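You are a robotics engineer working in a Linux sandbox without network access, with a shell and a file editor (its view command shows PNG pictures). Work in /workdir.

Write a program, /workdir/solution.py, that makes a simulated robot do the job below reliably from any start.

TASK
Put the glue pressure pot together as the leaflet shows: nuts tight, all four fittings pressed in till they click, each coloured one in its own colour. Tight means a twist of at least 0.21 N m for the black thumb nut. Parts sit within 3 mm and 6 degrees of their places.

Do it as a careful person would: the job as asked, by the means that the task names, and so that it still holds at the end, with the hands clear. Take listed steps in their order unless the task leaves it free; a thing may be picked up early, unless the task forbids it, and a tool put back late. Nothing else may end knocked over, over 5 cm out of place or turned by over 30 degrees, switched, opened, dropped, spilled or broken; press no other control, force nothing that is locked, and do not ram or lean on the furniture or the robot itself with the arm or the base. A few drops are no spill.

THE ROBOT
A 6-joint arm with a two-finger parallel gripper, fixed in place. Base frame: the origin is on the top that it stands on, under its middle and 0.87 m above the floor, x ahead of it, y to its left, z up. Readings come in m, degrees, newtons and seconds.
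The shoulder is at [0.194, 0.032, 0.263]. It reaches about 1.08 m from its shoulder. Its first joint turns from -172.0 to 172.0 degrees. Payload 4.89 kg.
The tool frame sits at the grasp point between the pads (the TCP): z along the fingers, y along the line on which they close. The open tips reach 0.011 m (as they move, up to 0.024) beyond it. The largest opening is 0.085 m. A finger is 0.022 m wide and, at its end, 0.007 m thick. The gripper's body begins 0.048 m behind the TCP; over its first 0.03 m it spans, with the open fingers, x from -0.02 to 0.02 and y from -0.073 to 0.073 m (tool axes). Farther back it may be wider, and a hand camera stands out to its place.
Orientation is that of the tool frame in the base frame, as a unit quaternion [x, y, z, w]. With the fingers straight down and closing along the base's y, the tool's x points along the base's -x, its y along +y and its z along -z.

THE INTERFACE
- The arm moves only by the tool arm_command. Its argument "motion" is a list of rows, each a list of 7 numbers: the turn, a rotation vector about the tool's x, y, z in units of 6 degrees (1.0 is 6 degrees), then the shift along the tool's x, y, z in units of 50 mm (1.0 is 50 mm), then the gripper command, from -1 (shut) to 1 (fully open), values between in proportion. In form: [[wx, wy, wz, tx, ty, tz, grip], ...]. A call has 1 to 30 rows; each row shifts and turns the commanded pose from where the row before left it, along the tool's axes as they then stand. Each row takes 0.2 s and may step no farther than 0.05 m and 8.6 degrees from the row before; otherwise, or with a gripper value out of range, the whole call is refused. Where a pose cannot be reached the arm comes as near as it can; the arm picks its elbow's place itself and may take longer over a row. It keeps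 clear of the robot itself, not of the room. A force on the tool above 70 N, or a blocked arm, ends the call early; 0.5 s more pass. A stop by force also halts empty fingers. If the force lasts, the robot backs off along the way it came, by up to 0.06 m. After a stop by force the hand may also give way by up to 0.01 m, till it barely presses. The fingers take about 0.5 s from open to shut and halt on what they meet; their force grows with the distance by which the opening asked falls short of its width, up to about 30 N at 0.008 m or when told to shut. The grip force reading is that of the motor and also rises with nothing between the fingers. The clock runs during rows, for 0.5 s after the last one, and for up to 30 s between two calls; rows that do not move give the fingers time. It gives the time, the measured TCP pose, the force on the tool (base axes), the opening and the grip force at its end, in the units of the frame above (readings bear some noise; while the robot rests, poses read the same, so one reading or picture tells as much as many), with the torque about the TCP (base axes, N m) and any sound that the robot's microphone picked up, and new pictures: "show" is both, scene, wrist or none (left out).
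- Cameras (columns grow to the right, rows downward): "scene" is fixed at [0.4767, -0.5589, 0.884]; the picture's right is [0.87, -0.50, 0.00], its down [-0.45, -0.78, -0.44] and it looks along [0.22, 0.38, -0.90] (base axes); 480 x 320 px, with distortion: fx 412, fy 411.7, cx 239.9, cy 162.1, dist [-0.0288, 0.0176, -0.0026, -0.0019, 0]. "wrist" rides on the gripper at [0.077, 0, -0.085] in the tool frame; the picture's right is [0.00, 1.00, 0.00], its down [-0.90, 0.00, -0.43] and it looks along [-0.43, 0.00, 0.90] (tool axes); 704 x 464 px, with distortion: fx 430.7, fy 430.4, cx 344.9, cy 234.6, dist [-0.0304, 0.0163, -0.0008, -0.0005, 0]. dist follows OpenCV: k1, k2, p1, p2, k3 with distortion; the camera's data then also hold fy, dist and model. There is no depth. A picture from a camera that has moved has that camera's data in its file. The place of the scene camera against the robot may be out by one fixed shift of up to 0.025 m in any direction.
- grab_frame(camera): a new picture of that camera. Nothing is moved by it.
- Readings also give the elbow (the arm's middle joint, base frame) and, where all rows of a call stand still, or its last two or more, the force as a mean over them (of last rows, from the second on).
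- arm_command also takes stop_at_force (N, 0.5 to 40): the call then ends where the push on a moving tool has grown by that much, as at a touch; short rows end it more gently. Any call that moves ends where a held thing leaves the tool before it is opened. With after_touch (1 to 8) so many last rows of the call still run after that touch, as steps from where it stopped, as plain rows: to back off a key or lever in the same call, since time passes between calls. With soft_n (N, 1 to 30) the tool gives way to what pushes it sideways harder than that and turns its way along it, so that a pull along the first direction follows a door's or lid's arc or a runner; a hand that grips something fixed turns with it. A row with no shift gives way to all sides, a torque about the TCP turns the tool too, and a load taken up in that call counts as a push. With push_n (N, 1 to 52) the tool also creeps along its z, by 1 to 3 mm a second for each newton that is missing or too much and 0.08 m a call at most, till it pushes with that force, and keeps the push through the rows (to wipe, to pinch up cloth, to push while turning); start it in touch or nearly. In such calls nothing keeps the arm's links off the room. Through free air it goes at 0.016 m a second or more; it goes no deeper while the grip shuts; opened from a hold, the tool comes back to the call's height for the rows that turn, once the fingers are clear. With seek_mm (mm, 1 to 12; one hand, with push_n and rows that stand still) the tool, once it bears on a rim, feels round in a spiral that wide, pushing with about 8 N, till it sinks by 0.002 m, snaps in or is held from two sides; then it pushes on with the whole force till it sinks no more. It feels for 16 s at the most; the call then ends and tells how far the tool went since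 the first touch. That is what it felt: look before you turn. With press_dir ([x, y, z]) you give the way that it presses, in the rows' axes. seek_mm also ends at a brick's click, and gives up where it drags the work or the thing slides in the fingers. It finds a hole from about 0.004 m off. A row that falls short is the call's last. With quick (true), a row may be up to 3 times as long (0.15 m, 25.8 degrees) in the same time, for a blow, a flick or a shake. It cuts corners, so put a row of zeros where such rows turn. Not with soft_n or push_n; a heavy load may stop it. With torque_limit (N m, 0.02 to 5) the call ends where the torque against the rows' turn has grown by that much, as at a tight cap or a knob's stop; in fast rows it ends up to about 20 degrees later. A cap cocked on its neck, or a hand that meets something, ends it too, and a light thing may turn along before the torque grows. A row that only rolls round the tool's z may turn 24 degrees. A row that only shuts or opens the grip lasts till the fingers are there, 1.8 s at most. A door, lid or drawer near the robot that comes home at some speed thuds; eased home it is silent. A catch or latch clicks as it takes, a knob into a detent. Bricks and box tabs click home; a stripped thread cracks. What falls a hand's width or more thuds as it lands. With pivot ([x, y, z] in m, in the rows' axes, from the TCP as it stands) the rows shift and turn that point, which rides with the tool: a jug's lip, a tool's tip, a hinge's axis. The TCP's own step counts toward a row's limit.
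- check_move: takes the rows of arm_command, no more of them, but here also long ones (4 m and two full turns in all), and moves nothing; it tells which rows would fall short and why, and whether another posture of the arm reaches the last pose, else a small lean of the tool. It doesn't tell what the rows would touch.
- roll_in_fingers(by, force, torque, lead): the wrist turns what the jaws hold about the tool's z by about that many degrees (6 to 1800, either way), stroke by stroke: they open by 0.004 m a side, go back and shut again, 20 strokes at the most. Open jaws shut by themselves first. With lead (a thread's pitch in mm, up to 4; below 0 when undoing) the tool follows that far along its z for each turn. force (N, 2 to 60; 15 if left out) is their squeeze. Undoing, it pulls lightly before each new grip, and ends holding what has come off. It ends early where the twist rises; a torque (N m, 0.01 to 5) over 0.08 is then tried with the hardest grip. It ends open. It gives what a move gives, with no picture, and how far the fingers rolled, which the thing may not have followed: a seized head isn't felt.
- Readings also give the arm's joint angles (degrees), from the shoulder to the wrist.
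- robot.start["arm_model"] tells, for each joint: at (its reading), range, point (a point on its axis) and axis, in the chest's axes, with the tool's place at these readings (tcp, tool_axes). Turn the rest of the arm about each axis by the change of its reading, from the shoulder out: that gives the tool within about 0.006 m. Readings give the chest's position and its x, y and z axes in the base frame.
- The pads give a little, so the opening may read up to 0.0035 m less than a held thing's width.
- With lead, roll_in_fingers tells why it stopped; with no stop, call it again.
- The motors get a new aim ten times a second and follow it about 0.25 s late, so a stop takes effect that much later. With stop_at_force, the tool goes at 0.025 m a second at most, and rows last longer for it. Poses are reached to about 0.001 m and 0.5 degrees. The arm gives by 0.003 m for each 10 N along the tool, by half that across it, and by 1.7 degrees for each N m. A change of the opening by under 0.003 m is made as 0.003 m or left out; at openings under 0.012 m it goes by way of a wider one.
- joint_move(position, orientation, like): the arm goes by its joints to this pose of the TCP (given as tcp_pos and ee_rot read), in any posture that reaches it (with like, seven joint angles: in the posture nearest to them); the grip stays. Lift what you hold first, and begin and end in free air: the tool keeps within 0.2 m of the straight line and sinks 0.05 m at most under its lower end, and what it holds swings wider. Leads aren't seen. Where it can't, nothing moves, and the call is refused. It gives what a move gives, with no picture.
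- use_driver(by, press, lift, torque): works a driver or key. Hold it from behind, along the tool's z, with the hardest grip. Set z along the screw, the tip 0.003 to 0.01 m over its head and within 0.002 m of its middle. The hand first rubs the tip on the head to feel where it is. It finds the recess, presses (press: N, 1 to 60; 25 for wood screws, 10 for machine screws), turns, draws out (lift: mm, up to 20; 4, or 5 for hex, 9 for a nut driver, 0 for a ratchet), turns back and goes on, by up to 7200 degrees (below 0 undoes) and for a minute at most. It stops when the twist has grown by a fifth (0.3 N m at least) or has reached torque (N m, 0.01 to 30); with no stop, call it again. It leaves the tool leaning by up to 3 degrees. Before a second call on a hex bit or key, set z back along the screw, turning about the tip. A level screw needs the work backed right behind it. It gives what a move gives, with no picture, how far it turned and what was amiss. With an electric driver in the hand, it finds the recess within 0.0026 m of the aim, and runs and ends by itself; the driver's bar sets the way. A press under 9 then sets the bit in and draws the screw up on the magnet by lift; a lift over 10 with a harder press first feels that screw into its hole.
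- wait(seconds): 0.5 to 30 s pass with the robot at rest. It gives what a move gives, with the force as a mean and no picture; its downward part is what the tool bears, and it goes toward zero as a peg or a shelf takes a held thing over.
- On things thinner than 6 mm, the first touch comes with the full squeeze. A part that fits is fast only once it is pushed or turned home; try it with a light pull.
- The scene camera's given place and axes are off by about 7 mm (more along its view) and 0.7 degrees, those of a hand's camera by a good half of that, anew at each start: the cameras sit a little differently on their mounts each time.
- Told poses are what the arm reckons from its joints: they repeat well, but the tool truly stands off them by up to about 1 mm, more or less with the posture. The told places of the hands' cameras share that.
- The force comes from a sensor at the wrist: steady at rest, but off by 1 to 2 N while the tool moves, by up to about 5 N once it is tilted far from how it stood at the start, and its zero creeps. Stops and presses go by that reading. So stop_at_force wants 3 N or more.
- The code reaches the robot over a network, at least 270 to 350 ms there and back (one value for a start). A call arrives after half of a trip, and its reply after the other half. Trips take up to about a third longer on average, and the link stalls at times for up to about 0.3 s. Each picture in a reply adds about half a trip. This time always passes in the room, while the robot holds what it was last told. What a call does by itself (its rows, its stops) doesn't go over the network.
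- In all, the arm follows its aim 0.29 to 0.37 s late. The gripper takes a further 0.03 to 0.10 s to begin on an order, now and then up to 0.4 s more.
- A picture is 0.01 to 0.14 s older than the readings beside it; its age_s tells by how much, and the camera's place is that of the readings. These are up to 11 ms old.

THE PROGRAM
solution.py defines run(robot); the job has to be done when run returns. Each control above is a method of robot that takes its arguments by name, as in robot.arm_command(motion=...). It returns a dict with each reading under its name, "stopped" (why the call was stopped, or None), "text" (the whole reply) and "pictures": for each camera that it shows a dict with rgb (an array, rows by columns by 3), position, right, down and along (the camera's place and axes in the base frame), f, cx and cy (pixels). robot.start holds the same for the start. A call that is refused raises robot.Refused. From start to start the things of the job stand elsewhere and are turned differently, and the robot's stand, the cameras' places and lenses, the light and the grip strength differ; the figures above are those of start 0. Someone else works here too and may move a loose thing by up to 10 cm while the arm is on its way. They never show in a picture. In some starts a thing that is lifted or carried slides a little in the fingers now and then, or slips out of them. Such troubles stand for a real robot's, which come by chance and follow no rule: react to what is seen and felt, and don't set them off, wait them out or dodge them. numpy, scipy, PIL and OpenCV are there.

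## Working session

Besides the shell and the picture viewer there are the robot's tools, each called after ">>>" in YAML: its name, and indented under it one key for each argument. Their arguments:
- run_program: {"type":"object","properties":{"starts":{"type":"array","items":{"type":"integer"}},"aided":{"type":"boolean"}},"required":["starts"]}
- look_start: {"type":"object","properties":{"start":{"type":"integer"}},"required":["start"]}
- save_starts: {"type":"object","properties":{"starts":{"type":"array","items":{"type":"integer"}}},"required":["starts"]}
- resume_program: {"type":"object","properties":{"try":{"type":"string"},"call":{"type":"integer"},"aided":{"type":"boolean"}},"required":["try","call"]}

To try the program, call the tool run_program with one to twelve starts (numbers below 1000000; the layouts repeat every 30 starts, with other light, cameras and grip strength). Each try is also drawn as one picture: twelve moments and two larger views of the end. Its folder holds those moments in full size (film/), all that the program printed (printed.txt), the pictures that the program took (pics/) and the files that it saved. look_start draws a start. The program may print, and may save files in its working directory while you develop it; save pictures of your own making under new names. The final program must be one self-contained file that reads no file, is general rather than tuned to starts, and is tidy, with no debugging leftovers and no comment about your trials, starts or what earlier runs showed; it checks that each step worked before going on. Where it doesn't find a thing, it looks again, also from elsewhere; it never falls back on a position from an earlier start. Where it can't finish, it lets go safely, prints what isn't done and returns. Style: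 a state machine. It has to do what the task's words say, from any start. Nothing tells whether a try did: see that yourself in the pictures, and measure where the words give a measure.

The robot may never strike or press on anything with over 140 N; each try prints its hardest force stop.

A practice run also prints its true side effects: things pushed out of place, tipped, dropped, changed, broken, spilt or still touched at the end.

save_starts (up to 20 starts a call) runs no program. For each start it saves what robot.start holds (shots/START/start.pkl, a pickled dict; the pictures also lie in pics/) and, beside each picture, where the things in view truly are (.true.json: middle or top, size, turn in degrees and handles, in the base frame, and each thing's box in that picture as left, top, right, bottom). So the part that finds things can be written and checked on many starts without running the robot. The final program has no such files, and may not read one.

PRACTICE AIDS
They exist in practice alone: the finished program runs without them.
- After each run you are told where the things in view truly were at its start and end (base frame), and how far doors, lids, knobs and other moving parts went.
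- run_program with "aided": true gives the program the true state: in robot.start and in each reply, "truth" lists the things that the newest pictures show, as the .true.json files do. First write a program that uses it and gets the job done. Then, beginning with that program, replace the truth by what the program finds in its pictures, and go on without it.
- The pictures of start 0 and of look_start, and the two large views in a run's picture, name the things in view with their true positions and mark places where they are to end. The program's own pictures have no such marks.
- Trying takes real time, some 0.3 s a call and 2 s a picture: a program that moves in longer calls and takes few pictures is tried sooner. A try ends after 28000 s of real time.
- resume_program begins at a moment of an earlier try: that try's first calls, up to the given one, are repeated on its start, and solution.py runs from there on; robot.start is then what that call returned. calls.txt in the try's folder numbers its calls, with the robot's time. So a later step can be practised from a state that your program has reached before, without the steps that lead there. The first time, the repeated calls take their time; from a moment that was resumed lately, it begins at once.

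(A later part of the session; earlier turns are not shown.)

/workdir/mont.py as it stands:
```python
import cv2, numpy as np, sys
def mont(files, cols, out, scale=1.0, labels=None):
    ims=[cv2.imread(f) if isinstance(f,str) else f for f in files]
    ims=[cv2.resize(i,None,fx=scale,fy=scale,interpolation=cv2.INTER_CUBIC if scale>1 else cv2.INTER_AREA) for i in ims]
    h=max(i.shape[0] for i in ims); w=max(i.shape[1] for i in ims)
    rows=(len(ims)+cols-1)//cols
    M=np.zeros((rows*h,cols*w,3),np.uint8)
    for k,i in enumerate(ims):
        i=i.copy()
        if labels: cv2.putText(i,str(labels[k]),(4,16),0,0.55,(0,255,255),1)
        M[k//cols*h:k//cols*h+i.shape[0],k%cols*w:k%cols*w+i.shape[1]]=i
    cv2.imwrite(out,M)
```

View /workdir/tmp/m2.png

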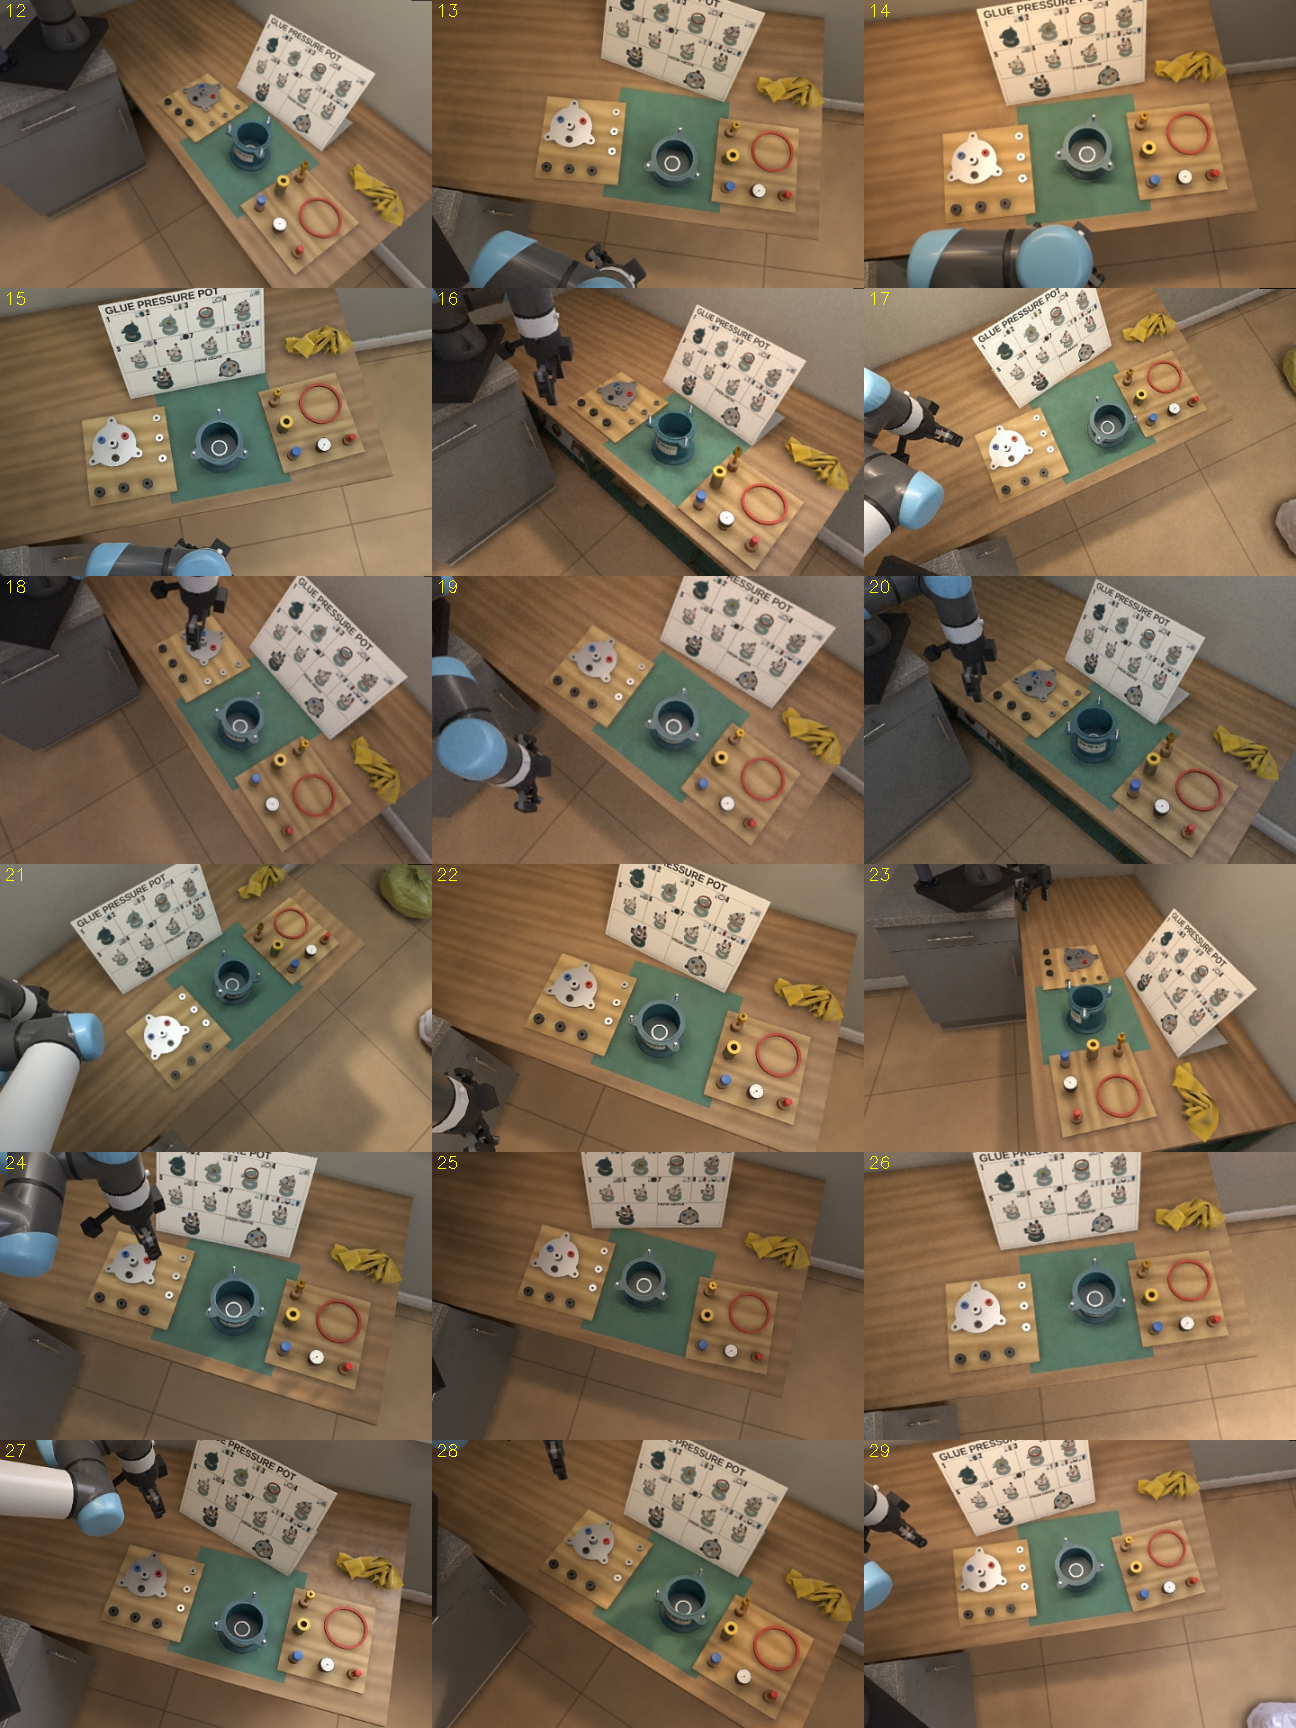

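```bash
cd /workdir; cat > base.py <<'E'
import math, pickle
import numpy as np, cv2
from scipy.spatial.transform import Rotation as Rot
def down(yaw, tilt=0.0):
    """fingers down; the camera looks toward heading yaw (deg); tilt leans the fingers toward that heading"""
    return Rot.from_euler('z',yaw,degrees=True)*Rot.from_euler('y',-tilt,degrees=True)*Rot.from_quat([0,1,0,0])
CAM=np.array([0.077,0,-0.085]); AL=np.array([-0.43,0,0.903])
class Arm:
    def __init__(s,robot):
        s.r=robot; s.last=robot.start; s.grip=1.0
        s.sync()
    def sync(s):
        s.p=np.array(s.last['tcp_pos'],float); s.R=Rot.from_quat(s.last['ee_rot'])
    def rows(s,p,R,step=0.045,turn=8.0,n=None):
        p=np.array(p,float)
        rv=(s.R.inv()*R).as_rotvec()
        n=n or max(1,math.ceil(np.linalg.norm(p-s.p)/step),math.ceil(np.degrees(np.linalg.norm(rv))/turn))
        out=[]
        for i in range(n):
            Ri=s.R*Rot.from_rotvec(rv*i/n)
            out.append([*(np.degrees(rv)/n/6),*(Ri.inv().apply((p-s.p)/n)/0.05),s.grip])
        s.p=p; s.R=R
        return [[float(v) for v in r] for r in out]
    def run(s,rows,**k):
        while rows:
            part,rows=rows[:30],rows[30:]
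            kk=dict(k)
            if rows: kk.pop('show',None)
            s.last=s.r.arm_command(motion=part,**kk)
            if s.last['stopped']: break
        return s.last
    def go(s,p,R=None,step=0.045,turn=8.0,**k):
        R=s.R if R is None else R
        r=s.run(s.rows(p,R,step,turn),**k)
        print('go',np.round(p,4),'->',r['tcp_pos'],'rot err',np.round(np.degrees((R.inv()*Rot.from_quat(r['ee_rot'])).as_rotvec()),2),'F',r['wrist_force'],'t',r['t'],r['stopped'])
        return r
    def look(s,target,yaw,dist,tilt=0.0):
        R=down(yaw,tilt)
        p=np.array(target)-R.apply(AL*dist+CAM)
        s.go(p,R)
        s.r.wait(seconds=0.5)
        return s.r.grab_frame(camera='wrist')
E
cat > body.py <<'E'
def run(robot):
    a=Arm(robot)
    r=a.go([0.6,-0.2,0.2],down(45)); print(r['text'])
    n=np.array([math.cos(math.radians(47)),math.sin(math.radians(47)),0]); u=np.array([n[1],-n[0],0])
    c=np.array([0.87,0.02,0.01])
    r=a.look(c,47,0.36,35); print(r.keys(), r['text'])
    for du,dz in ((-0.1,0.05),(0.1,0.05),(0.1,-0.02),(-0.1,-0.02)):
        a.look(c+u*du+np.array([0,0,dz])+n*dz*0.5,47,0.24,30)
    a.go([0.7,-0.2,0.2],down(-20))
    a.look([0.73,-0.227,-0.03],-20,0.26,0)
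    a.look([0.73,-0.227,-0.03],-20,0.26,-25)
    a.look([0.73,-0.227,-0.03],-20,0.26,30)
    a.go([0.75,-0.3,0.15],down(-20))
    a.look([0.88,-0.32,-0.07],-20,0.26,25)
    a.look([0.88,-0.42,-0.1],-20,0.30,0)
    a.look([0.86,-0.47,-0.1],45,0.22,25)
    a.go([0.75,-0.3,0.15],down(0))
    a.go([0.55,0,0.15],down(0))
    a.look([0.544,0.029,-0.11],0,0.22,0)
    a.look([0.544,0.029,-0.11],0,0.22,-25)
    a.look([0.544,0.029,-0.11],45,0.22,25)
    a.look([0.54,-0.12,-0.11],0,0.22,0)
    a.look([0.54,-0.12,-0.11],45,0.2,25)
E
cat base.py body.py > solution.py
```

```text
(no output)
```

>>> run_program:
  starts: [0]
  aided: true

```text
start 0: the program ran to its end; ended at 74 s after 53 calls; force stops 0; side effects: none; picture: runs/004_start0/film.png
truly, at the start (base frame, m): pressure pot middle [0.73, -0.227, -0.061], turned -21.0 degrees; glue strainer middle [0.854, -0.348, -0.084], turned -45.0 degrees; lid gasket middle [0.982, -0.411, -0.118], turned -45.0 degrees; pressure pot lid middle [0.544, 0.029, -0.107], turned -45.0 degrees; thick washer middle [0.584, -0.12, -0.118], turned -45.0 degrees; thick washer middle [0.628, -0.076, -0.118], turned -45.0 degrees; thick washer middle [0.672, -0.032, -0.118], turned -45.0 degrees; black thumb nut middle [0.405, -0.033, -0.113], turned -45.0 degrees; black thumb nut middle [0.453, -0.081, -0.113], turned -45.0 degrees; black thumb nut middle [0.501, -0.129, -0.113], turned -45.0 degrees; blue air regulator middle [0.798, -0.411, -0.089], turned -45.0 degrees; black pressure gauge middle [0.858, -0.471, -0.097], turned -45.0 degrees; red safety valve middle [0.918, -0.532, -0.095], turned -45.0 degrees; brass riser pipe middle [0.914, -0.288, -0.068], turned -45.0 degrees
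truly, at the end (base frame, m): pressure pot middle [0.73, -0.227, -0.061], turned -21.0 degrees; glue strainer middle [0.854, -0.348, -0.084], turned -45.0 degrees; lid gasket middle [0.982, -0.411, -0.118], turned -45.0 degrees; pressure pot lid middle [0.544, 0.029, -0.107], turned -45.0 degrees; thick washer middle [0.584, -0.12, -0.118], turned -45.0 degrees; thick washer middle [0.628, -0.076, -0.118], turned -45.0 degrees; thick washer middle [0.672, -0.032, -0.118], turned -45.0 degrees; black thumb nut middle [0.405, -0.033, -0.113], turned -45.0 degrees; black thumb nut middle [0.453, -0.081, -0.113], turned -45.0 degrees; black thumb nut middle [0.501, -0.129, -0.113], turned -45.0 degrees; blue air regulator middle [0.798, -0.411, -0.089], turned -45.0 degrees; black pressure gauge middle [0.858, -0.471, -0.097], turned -45.0 degrees; red safety valve middle [0.918, -0.532, -0.095], turned -45.0 degrees; brass riser pipe middle [0.914, -0.288, -0.068], turned -45.0 degrees; lid board middle [0.536, -0.03, -0.126], turned -45.0 degrees
 of: [250.0, -90.0]
chest position: [0.0, -0.0001, 0.2629]
chest axes: [[1.0, 0.0001, 0.0], [-0.0001, 1.0, 0.0], [0.0, 0.0, 1.0]]
go [ 0.7326 -0.1273  0.162 ] -> [0.7324, -0.1278, 0.1621] rot err [-0.37  0.47 -0.05] F [0.3, -2.2, 0.1] t 4.4 None
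dict_keys(['stopped', 'text', 'taken', 'truth', 'pictures']) taken
go [0.7535 0.0417 0.161 ] -> [0.7526, 0.0415, 0.1614] rot err [ 0.13  0.   -0.12] F [0.8, -1.5, 0.2] t 8.0 None
go [ 0.8998 -0.0947  0.161 ] -> [0.8994, -0.095, 0.1611] rot err [-0.21 -0.15 -0.18] F [0.7, -1.7, 0.1] t 11.8 None
go [ 0.8759 -0.1203  0.091 ] -> [0.8755, -0.1203, 0.0909] rot err [ 0.06 -0.17 -0.15] F [0.8, -2.2, -0.1] t 15.1 None
go [0.7297 0.0161 0.091 ] -> [0.7289, 0.0163, 0.0909] rot err [ 0.16 -0.13 -0.17] F [1.1, -2.4, -0.2] t 19.1 None
go [ 0.7 -0.2  0.2] -> [0.699, -0.2007, 0.2004] rot err [-0.06 -0.34  0.04] F [0.4, 0.1, -0.4] t 23.9 None
go [ 0.6973 -0.2151  0.1198] -> [0.697, -0.2151, 0.1202] rot err [-0.05  0.36 -0.08] F [0.3, 0.3, 0.0] t 25.3 None
go [ 0.7598 -0.2379  0.1205] -> [0.7597, -0.238, 0.1213] rot err [ 0.19 -0.06 -0.03] F [0.4, 0.0, 0.2] t 28.9 None
go [ 0.6313 -0.1911  0.0823] -> [0.6303, -0.1914, 0.0827] rot err [-0.12 -0.11  0.07] F [-0.1, -0.7, -0.7] t 33.1 None
go [ 0.75 -0.3   0.15] -> [0.7498, -0.2997, 0.1505] rot err [ 0.11 -0.02 -0.08] F [0.0, -0.4, -0.3] t 36.7 None
go [ 0.7909 -0.2876  0.051 ] -> [0.7902, -0.2876, 0.0523] rot err [-0.16  0.04  0.1 ] F [-0.4, -0.5, -0.3] t 38.5 None
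go [ 0.8311 -0.4022  0.0859] -> [0.8304, -0.4021, 0.0858] rot err [0.15 0.21 0.04] F [-0.4, 0.1, -0.3] t 42.1 None
go [ 0.8148 -0.5152 -0.0044] -> [0.8143, -0.5148, -0.0038] rot err [ 0.07 -0.11  0.2 ] F [0.6, -1.4, -0.2] t 46.6 None
go [ 0.75 -0.3   0.15] -> [0.7497, -0.2999, 0.1501] rot err [ 0.11  0.   -0.23] F [0.6, -0.7, -0.1] t 51.0 None
go [0.55 0.   0.15] -> [0.5487, -0.0, 0.1502] rot err [ 0.34 -0.23 -0.11] F [0.3, -0.6, -0.3] t 53.8 None
go [0.5264 0.029  0.0037] -> [0.5264, 0.0285, 0.0035] rot err [ 0.23  0.   -0.23] F [0.1, -0.6, 0.4] t 55.6 None
go [5.761e-01 2.900e-02 4.000e-04] -> [0.5761, 0.0285, 0.0003] rot err [ 0.25 -0.18 -0.06] F [0.7, 0.2, -0.2] t 59.2 None
go [ 0.4988 -0.0162 -0.0144] -> [0.4985, -0.0171, -0.0144] rot err [ 0.05  0.02 -0.2 ] F [0.4, -1.0, 0.0] t 63.8 None
go [ 0.5224 -0.12    0.0037] -> [0.5224, -0.1208, 0.0047] rot err [-0.11 -0.34 -0.11] F [0.5, 0.1, -0.2] t 68.0 None
go [ 0.5057 -0.1543 -0.0272] -> [0.5055, -0.1554, -0.0266] rot err [-0.06 -0.02 -0.18] F [0.6, -0.7, 0.3] t 72.2 None
```

```bash
cd /workdir; ls -R runs/004_start0 | head -70; head -30 runs/004_start0/printed.txt; head -20 runs/004_start0/calls.txt
```

```text
runs/004_start0:
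calls.txt
film
film.png
pics
printed.txt
solution.py

runs/004_start0/film:
00_0s.png
01_6s.png
02_12s.png
03_24s.png
04_30s.png
05_37s.png
06_42s.png
07_48s.png
08_54s.png
09_65s.png
10_72s.png
11_74s.png

runs/004_start0/pics:
000_scene.json
000_scene.png
000_wrist.json
000_wrist.png
005_wrist.json
005_wrist.png
008_wrist.json
008_wrist.png
012_wrist.json
012_wrist.png
015_wrist.json
015_wrist.png
019_wrist.json
019_wrist.png
024_wrist.json
024_wrist.png
028_wrist.json
028_wrist.png
031_wrist.json
031_wrist.png
036_wrist.json
036_wrist.png
040_wrist.json
040_wrist.png
044_wrist.json
044_wrist.png
050_wrist.json
050_wrist.png
054_wrist.json
054_wrist.png
058_wrist.json
058_wrist.png
061_wrist.json
061_wrist.png
065_wrist.json
065_wrist.png
go [ 0.6 -0.2  0.2] -> [0.5994, -0.1993, 0.2002] rot err [ 0.11  0.04 -0.03] F [0.6, -0.3, -0.3] t 2.4 None
t: 2.4
tcp_pos: [0.5994, -0.1993, 0.2002]
ee_rot: [-0.383, 0.924, -0.001, 0.0]
wrist_force: [0.6, -0.3, -0.3]
wrist_torque: [0.04, 0.07, 0.0]
gripper_width: 0.0852
grasp_force: 0.1
joint angles: [-33.7, 18.8, 0.0, 105.9, 124.8, 90.0, -78.8]
elbow: [0.1781, -0.07, 0.665]
joints allow a turn about the tool's z of: [250.0, -90.0]
chest position: [0.0, -0.0001, 0.2629]
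chest axes: [[1.0, 0.0001, 0.0], [-0.0001, 1.0, 0.0], [0.0, 0.0, 1.0]]
go [ 0.7326 -0.1273  0.162 ] -> [0.7324, -0.1278, 0.1621] rot err [-0.37  0.47 -0.05] F [0.3, -2.2, 0.1] t 4.4 None
dict_keys(['stopped', 'text', 'taken', 'truth', 'pictures']) taken
go [0.7535 0.0417 0.161 ] -> [0.7526, 0.0415, 0.1614] rot err [ 0.13  0.   -0.12] F [0.8, -1.5, 0.2] t 8.0 None
go [ 0.8998 -0.0947  0.161 ] -> [0.8994, -0.095, 0.1611] rot err [-0.21 -0.15 -0.18] F [0.7, -1.7, 0.1] t 11.8 None
go [ 0.8759 -0.1203  0.091 ] -> [0.8755, -0.1203, 0.0909] rot err [ 0.06 -0.17 -0.15] F [0.8, -2.2, -0.1] t 15.1 None
go [0.7297 0.0161 0.091 ] -> [0.7289, 0.0163, 0.0909] rot err [ 0.16 -0.13 -0.17] F [1.1, -2.4, -0.2] t 19.1 None
go [ 0.7 -0.2  0.2] -> [0.699, -0.2007, 0.2004] rot err [-0.06 -0.34  0.04] F [0.4, 0.1, -0.4] t 23.9 None
go [ 0.6973 -0.2151  0.1198] -> [0.697, -0.2151, 0.1202] rot err [-0.05  0.36 -0.08] F [0.3, 0.3, 0.0] t 25.3 None
go [ 0.7598 -0.2379  0.1205] -> [0.7597, -0.238, 0.1213] rot err [ 0.19 -0.06 -0.03] F [0.4, 0.0, 0.2] t 28.9 None
go [ 0.6313 -0.1911  0.0823] -> [0.6303, -0.1914, 0.0827] rot err [-0.12 -0.11  0.07] F [-0.1, -0.7, -0.7] t 33.1 None
go [ 0.75 -0.3   0.15] -> [0.7498, -0.2997, 0.1505] rot err [ 0.11 -0.02 -0.08] F [0.0, -0.4, -0.3] t 36.7 None
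go [ 0.7909 -0.2876  0.051 ] -> [0.7902, -0.2876, 0.0523] rot err [-0.16  0.04  0.1 ] F [-0.4, -0.5, -0.3] t 38.5 None
go [ 0.8311 -0.4022  0.0859] -> [0.8304, -0.4021, 0.0858] rot err [0.15 0.21 0.04] F [-0.4, 0.1, -0.3] t 42.1 None
go [ 0.8148 -0.5152 -0.0044] -> [0.8143, -0.5148, -0.0038] rot err [ 0.07 -0.11  0.2 ] F [0.6, -1.4, -0.2] t 46.6 None
go [ 0.75 -0.3   0.15] -> [0.7497, -0.2999, 0.1501] rot err [ 0.11  0.   -0.23] F [0.6, -0.7, -0.1] t 51.0 None
go [0.55 0.   0.15] -> [0.5487, -0.0, 0.1502] rot err [ 0.34 -0.23 -0.11] F [0.3, -0.6, -0.3] t 53.8 None
go [0.5264 0.029  0.0037] -> [0.5264, 0.0285, 0.0035] rot err [ 0.23  0.   -0.23] F [0.1, -0.6, 0.4] t 55.6 None
1 2.4 s arm_command
2 4.4 s arm_command
3 5.7 s wait
4 6.1 s grab_frame
5 8.0 s arm_command
6 9.3 s wait
7 9.7 s grab_frame
8 11.8 s arm_command
9 13.1 s wait
10 13.4 s grab_frame
11 15.1 s arm_command
12 16.5 s wait
13 16.8 s grab_frame
14 19.1 s arm_command
15 20.4 s wait
16 20.8 s grab_frame
17 23.9 s arm_command
18 25.3 s arm_command
19 26.6 s wait
20 26.9 s grab_frame
```

View /workdir/runs/004_start0/film.png

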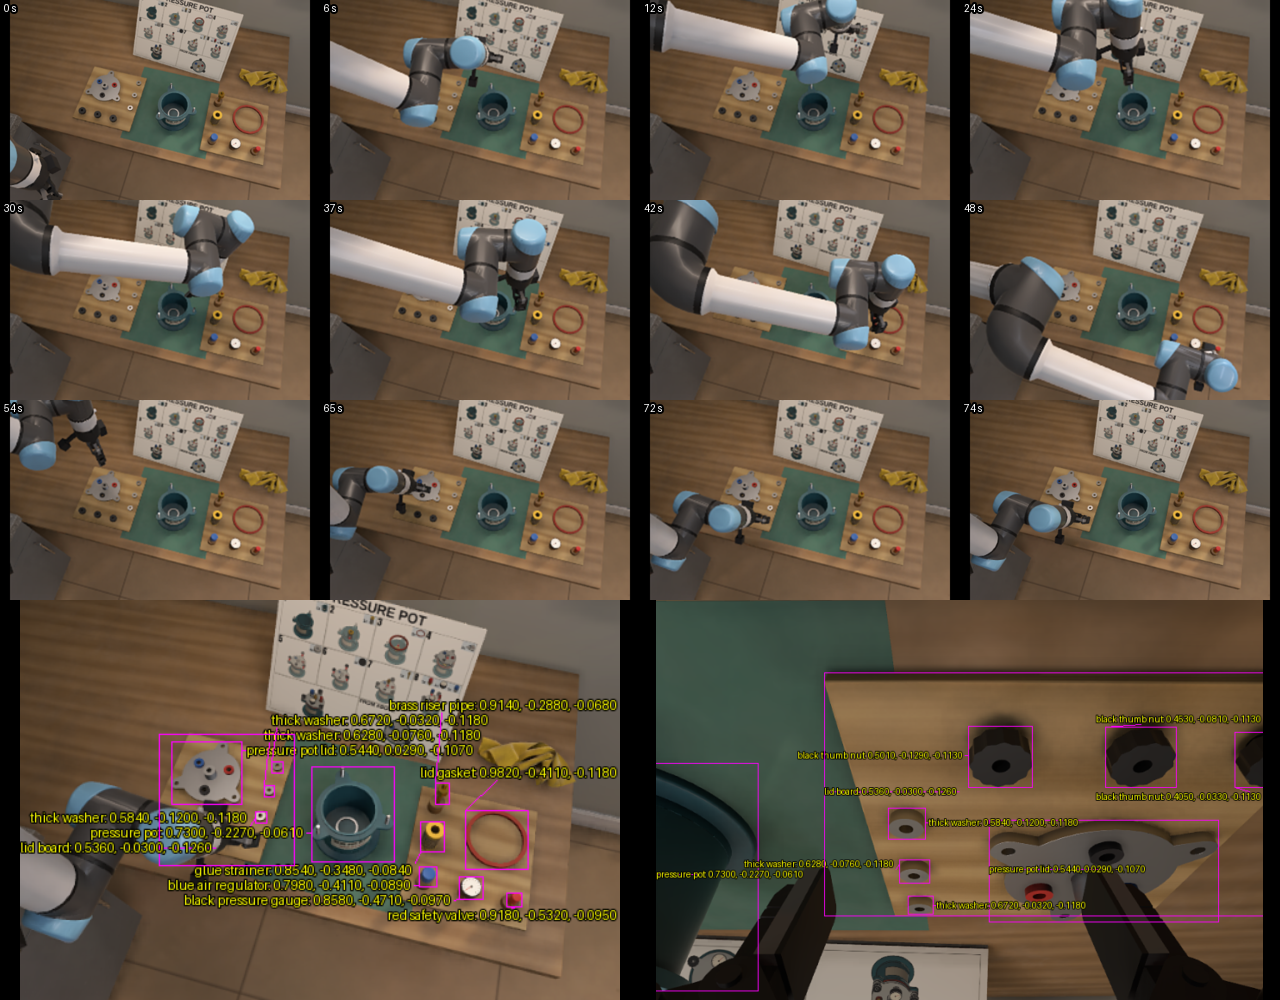

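```bash
cd /workdir; python3 -c "
from mont import *
P='runs/004_start0/pics/%03d_wrist.png'
r=lambda i: cv2.rotate(cv2.imread(P%i),cv2.ROTATE_180)
mont([r(5)],1,'tmp/l0.png',scale=2)
mont([r(i) for i in (8,12,19,15)],2,'tmp/l1.png',scale=1.4)
"
```

```text
(no output)
```

View /workdir/tmp/l0.png

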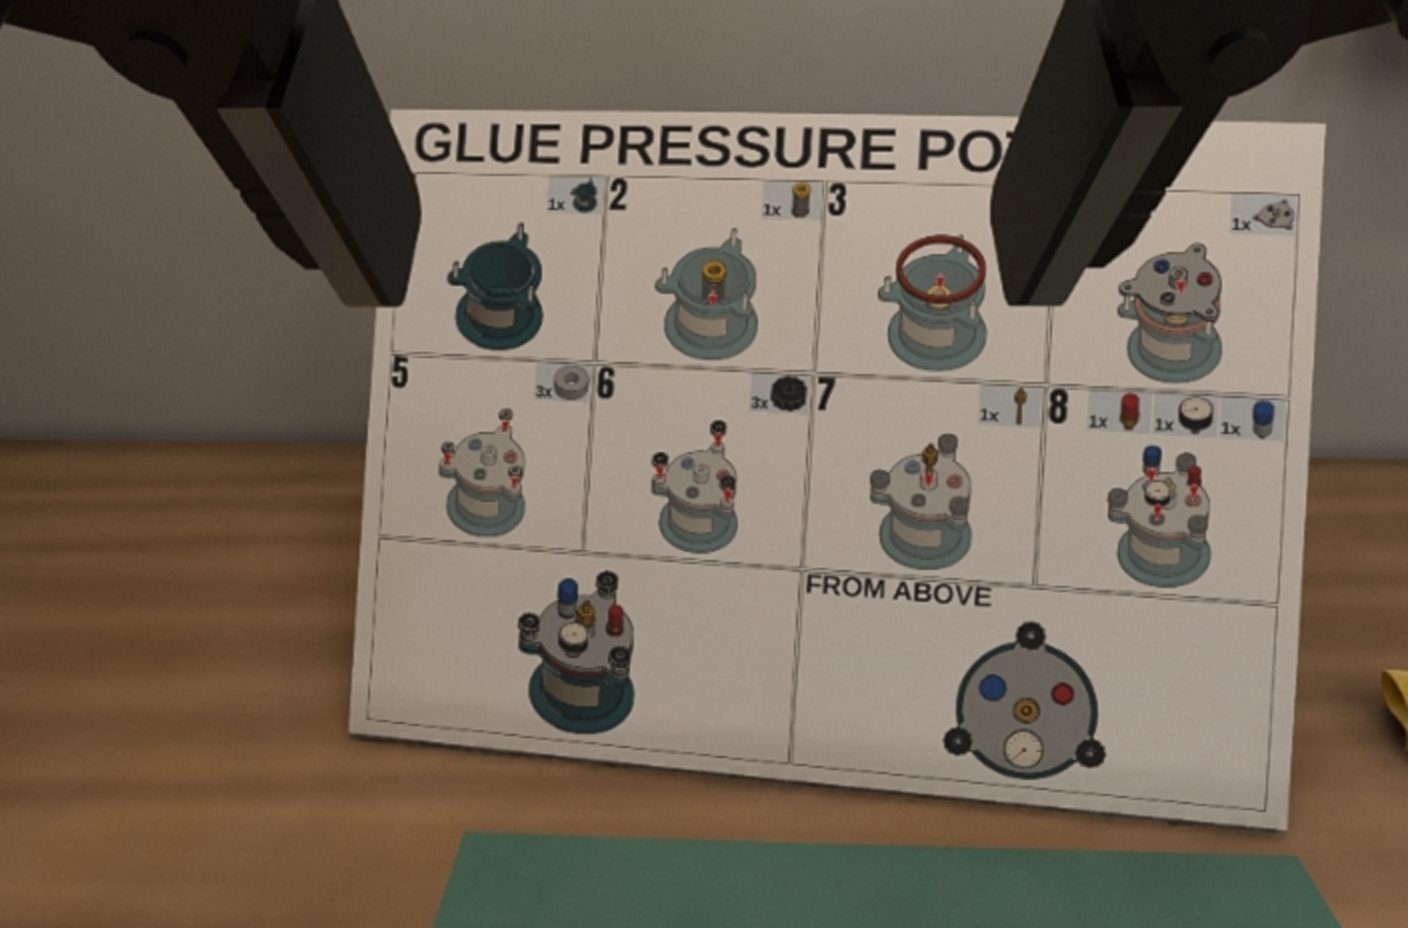

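View /workdir/tmp/l1.png

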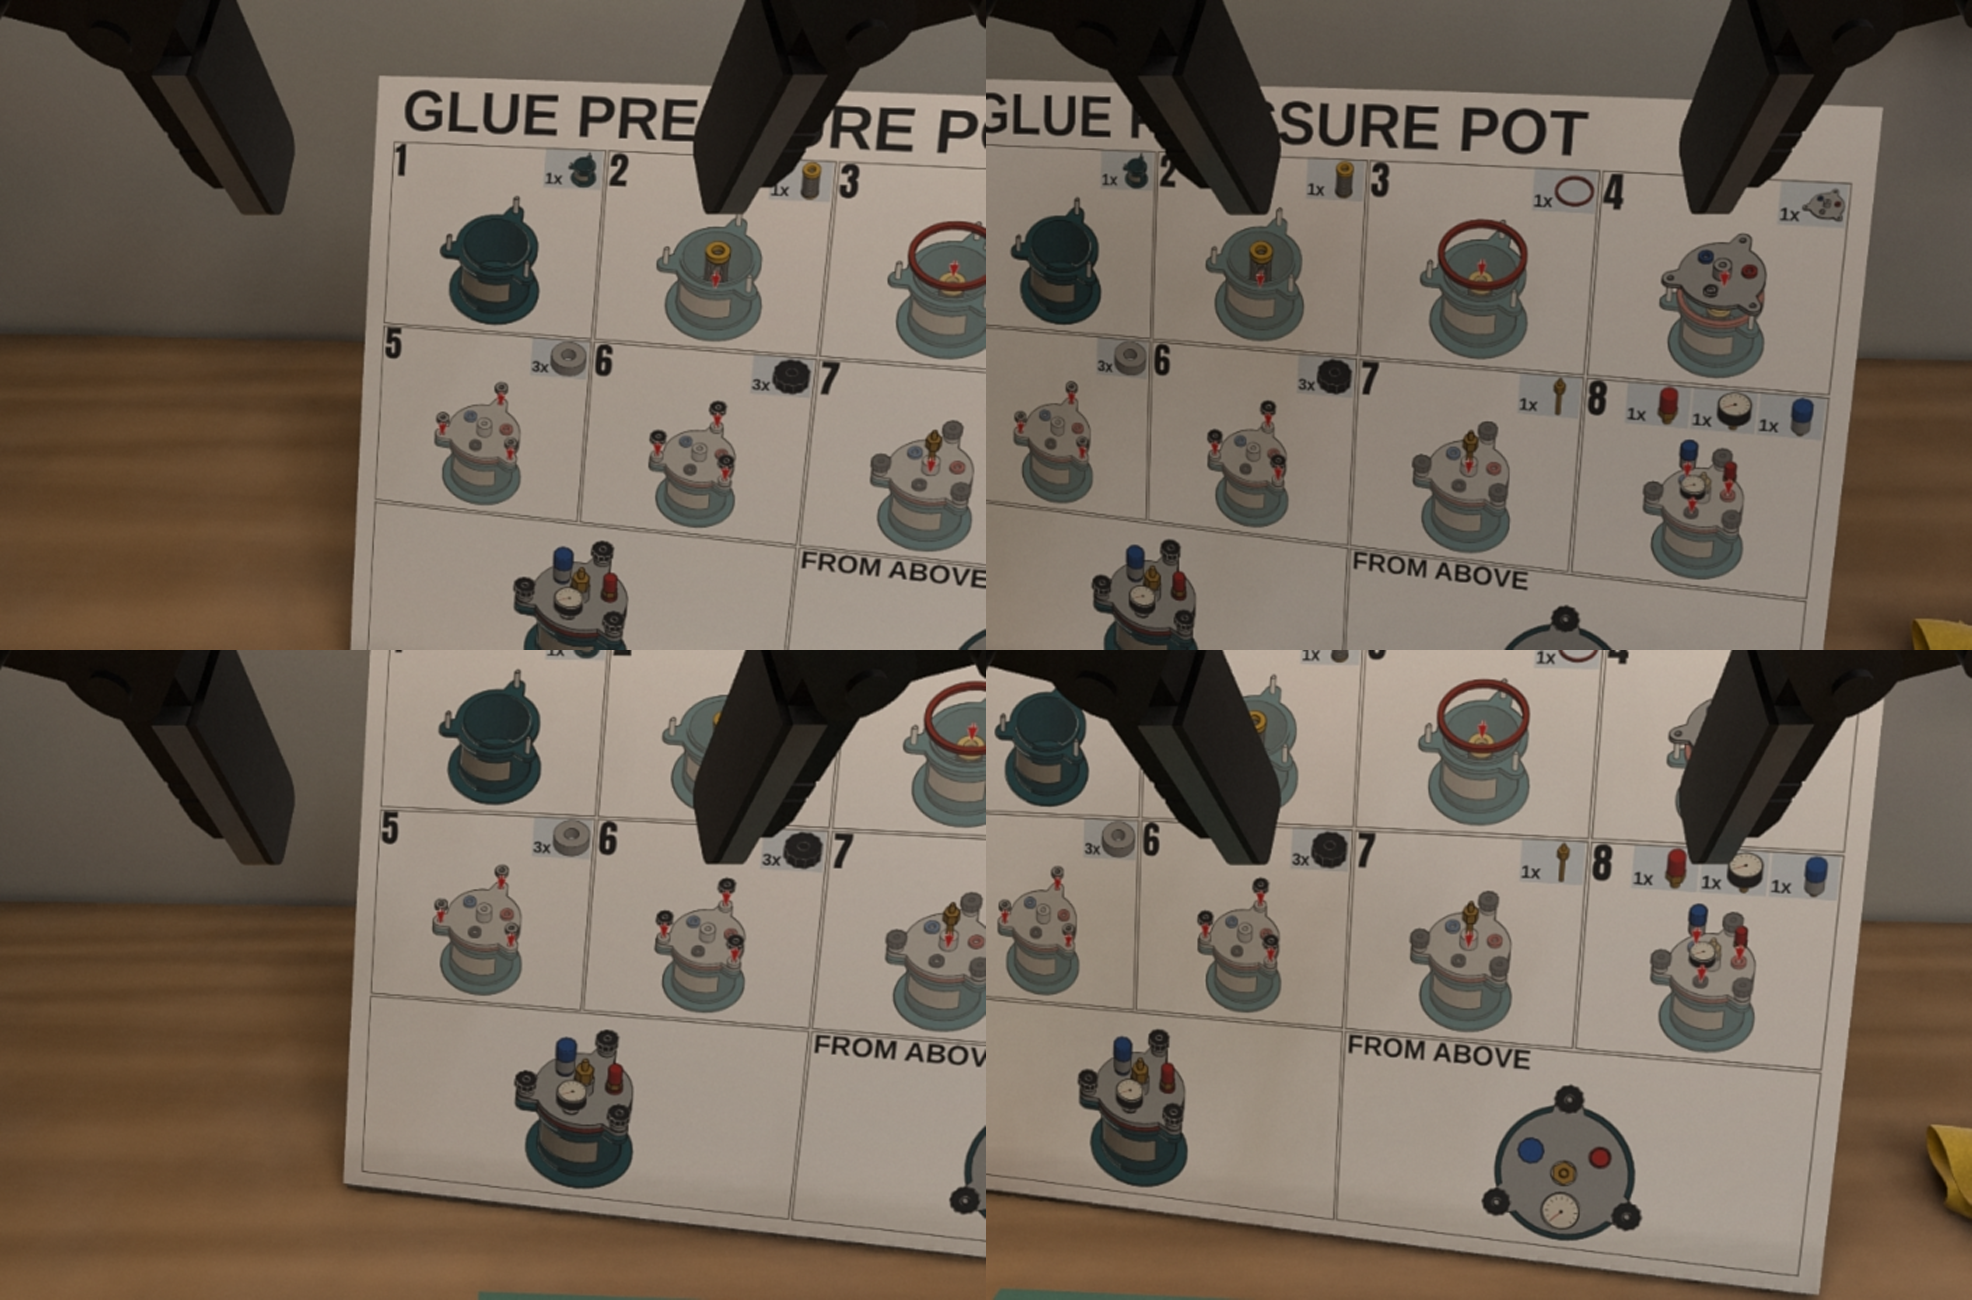

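```bash
cd /workdir; python3 -c "
from mont import *
P='runs/004_start0/pics/%03d_wrist.png'
r=lambda i: cv2.rotate(cv2.imread(P%i),cv2.ROTATE_180)
g=lambda im: (255*(im/255.)**0.7).astype('uint8')
mont([g(r(i)) for i in (24,28,31,36)],2,'tmp/l0.png',scale=1.4)
mont([g(r(i)) for i in (40,44,50,54)],2,'tmp/l1.png',scale=1.4)
mont([g(r(i)) for i in (58,61,65)],2,'tmp/l2.png',scale=1.4)
"
```

```text
(no output)
```

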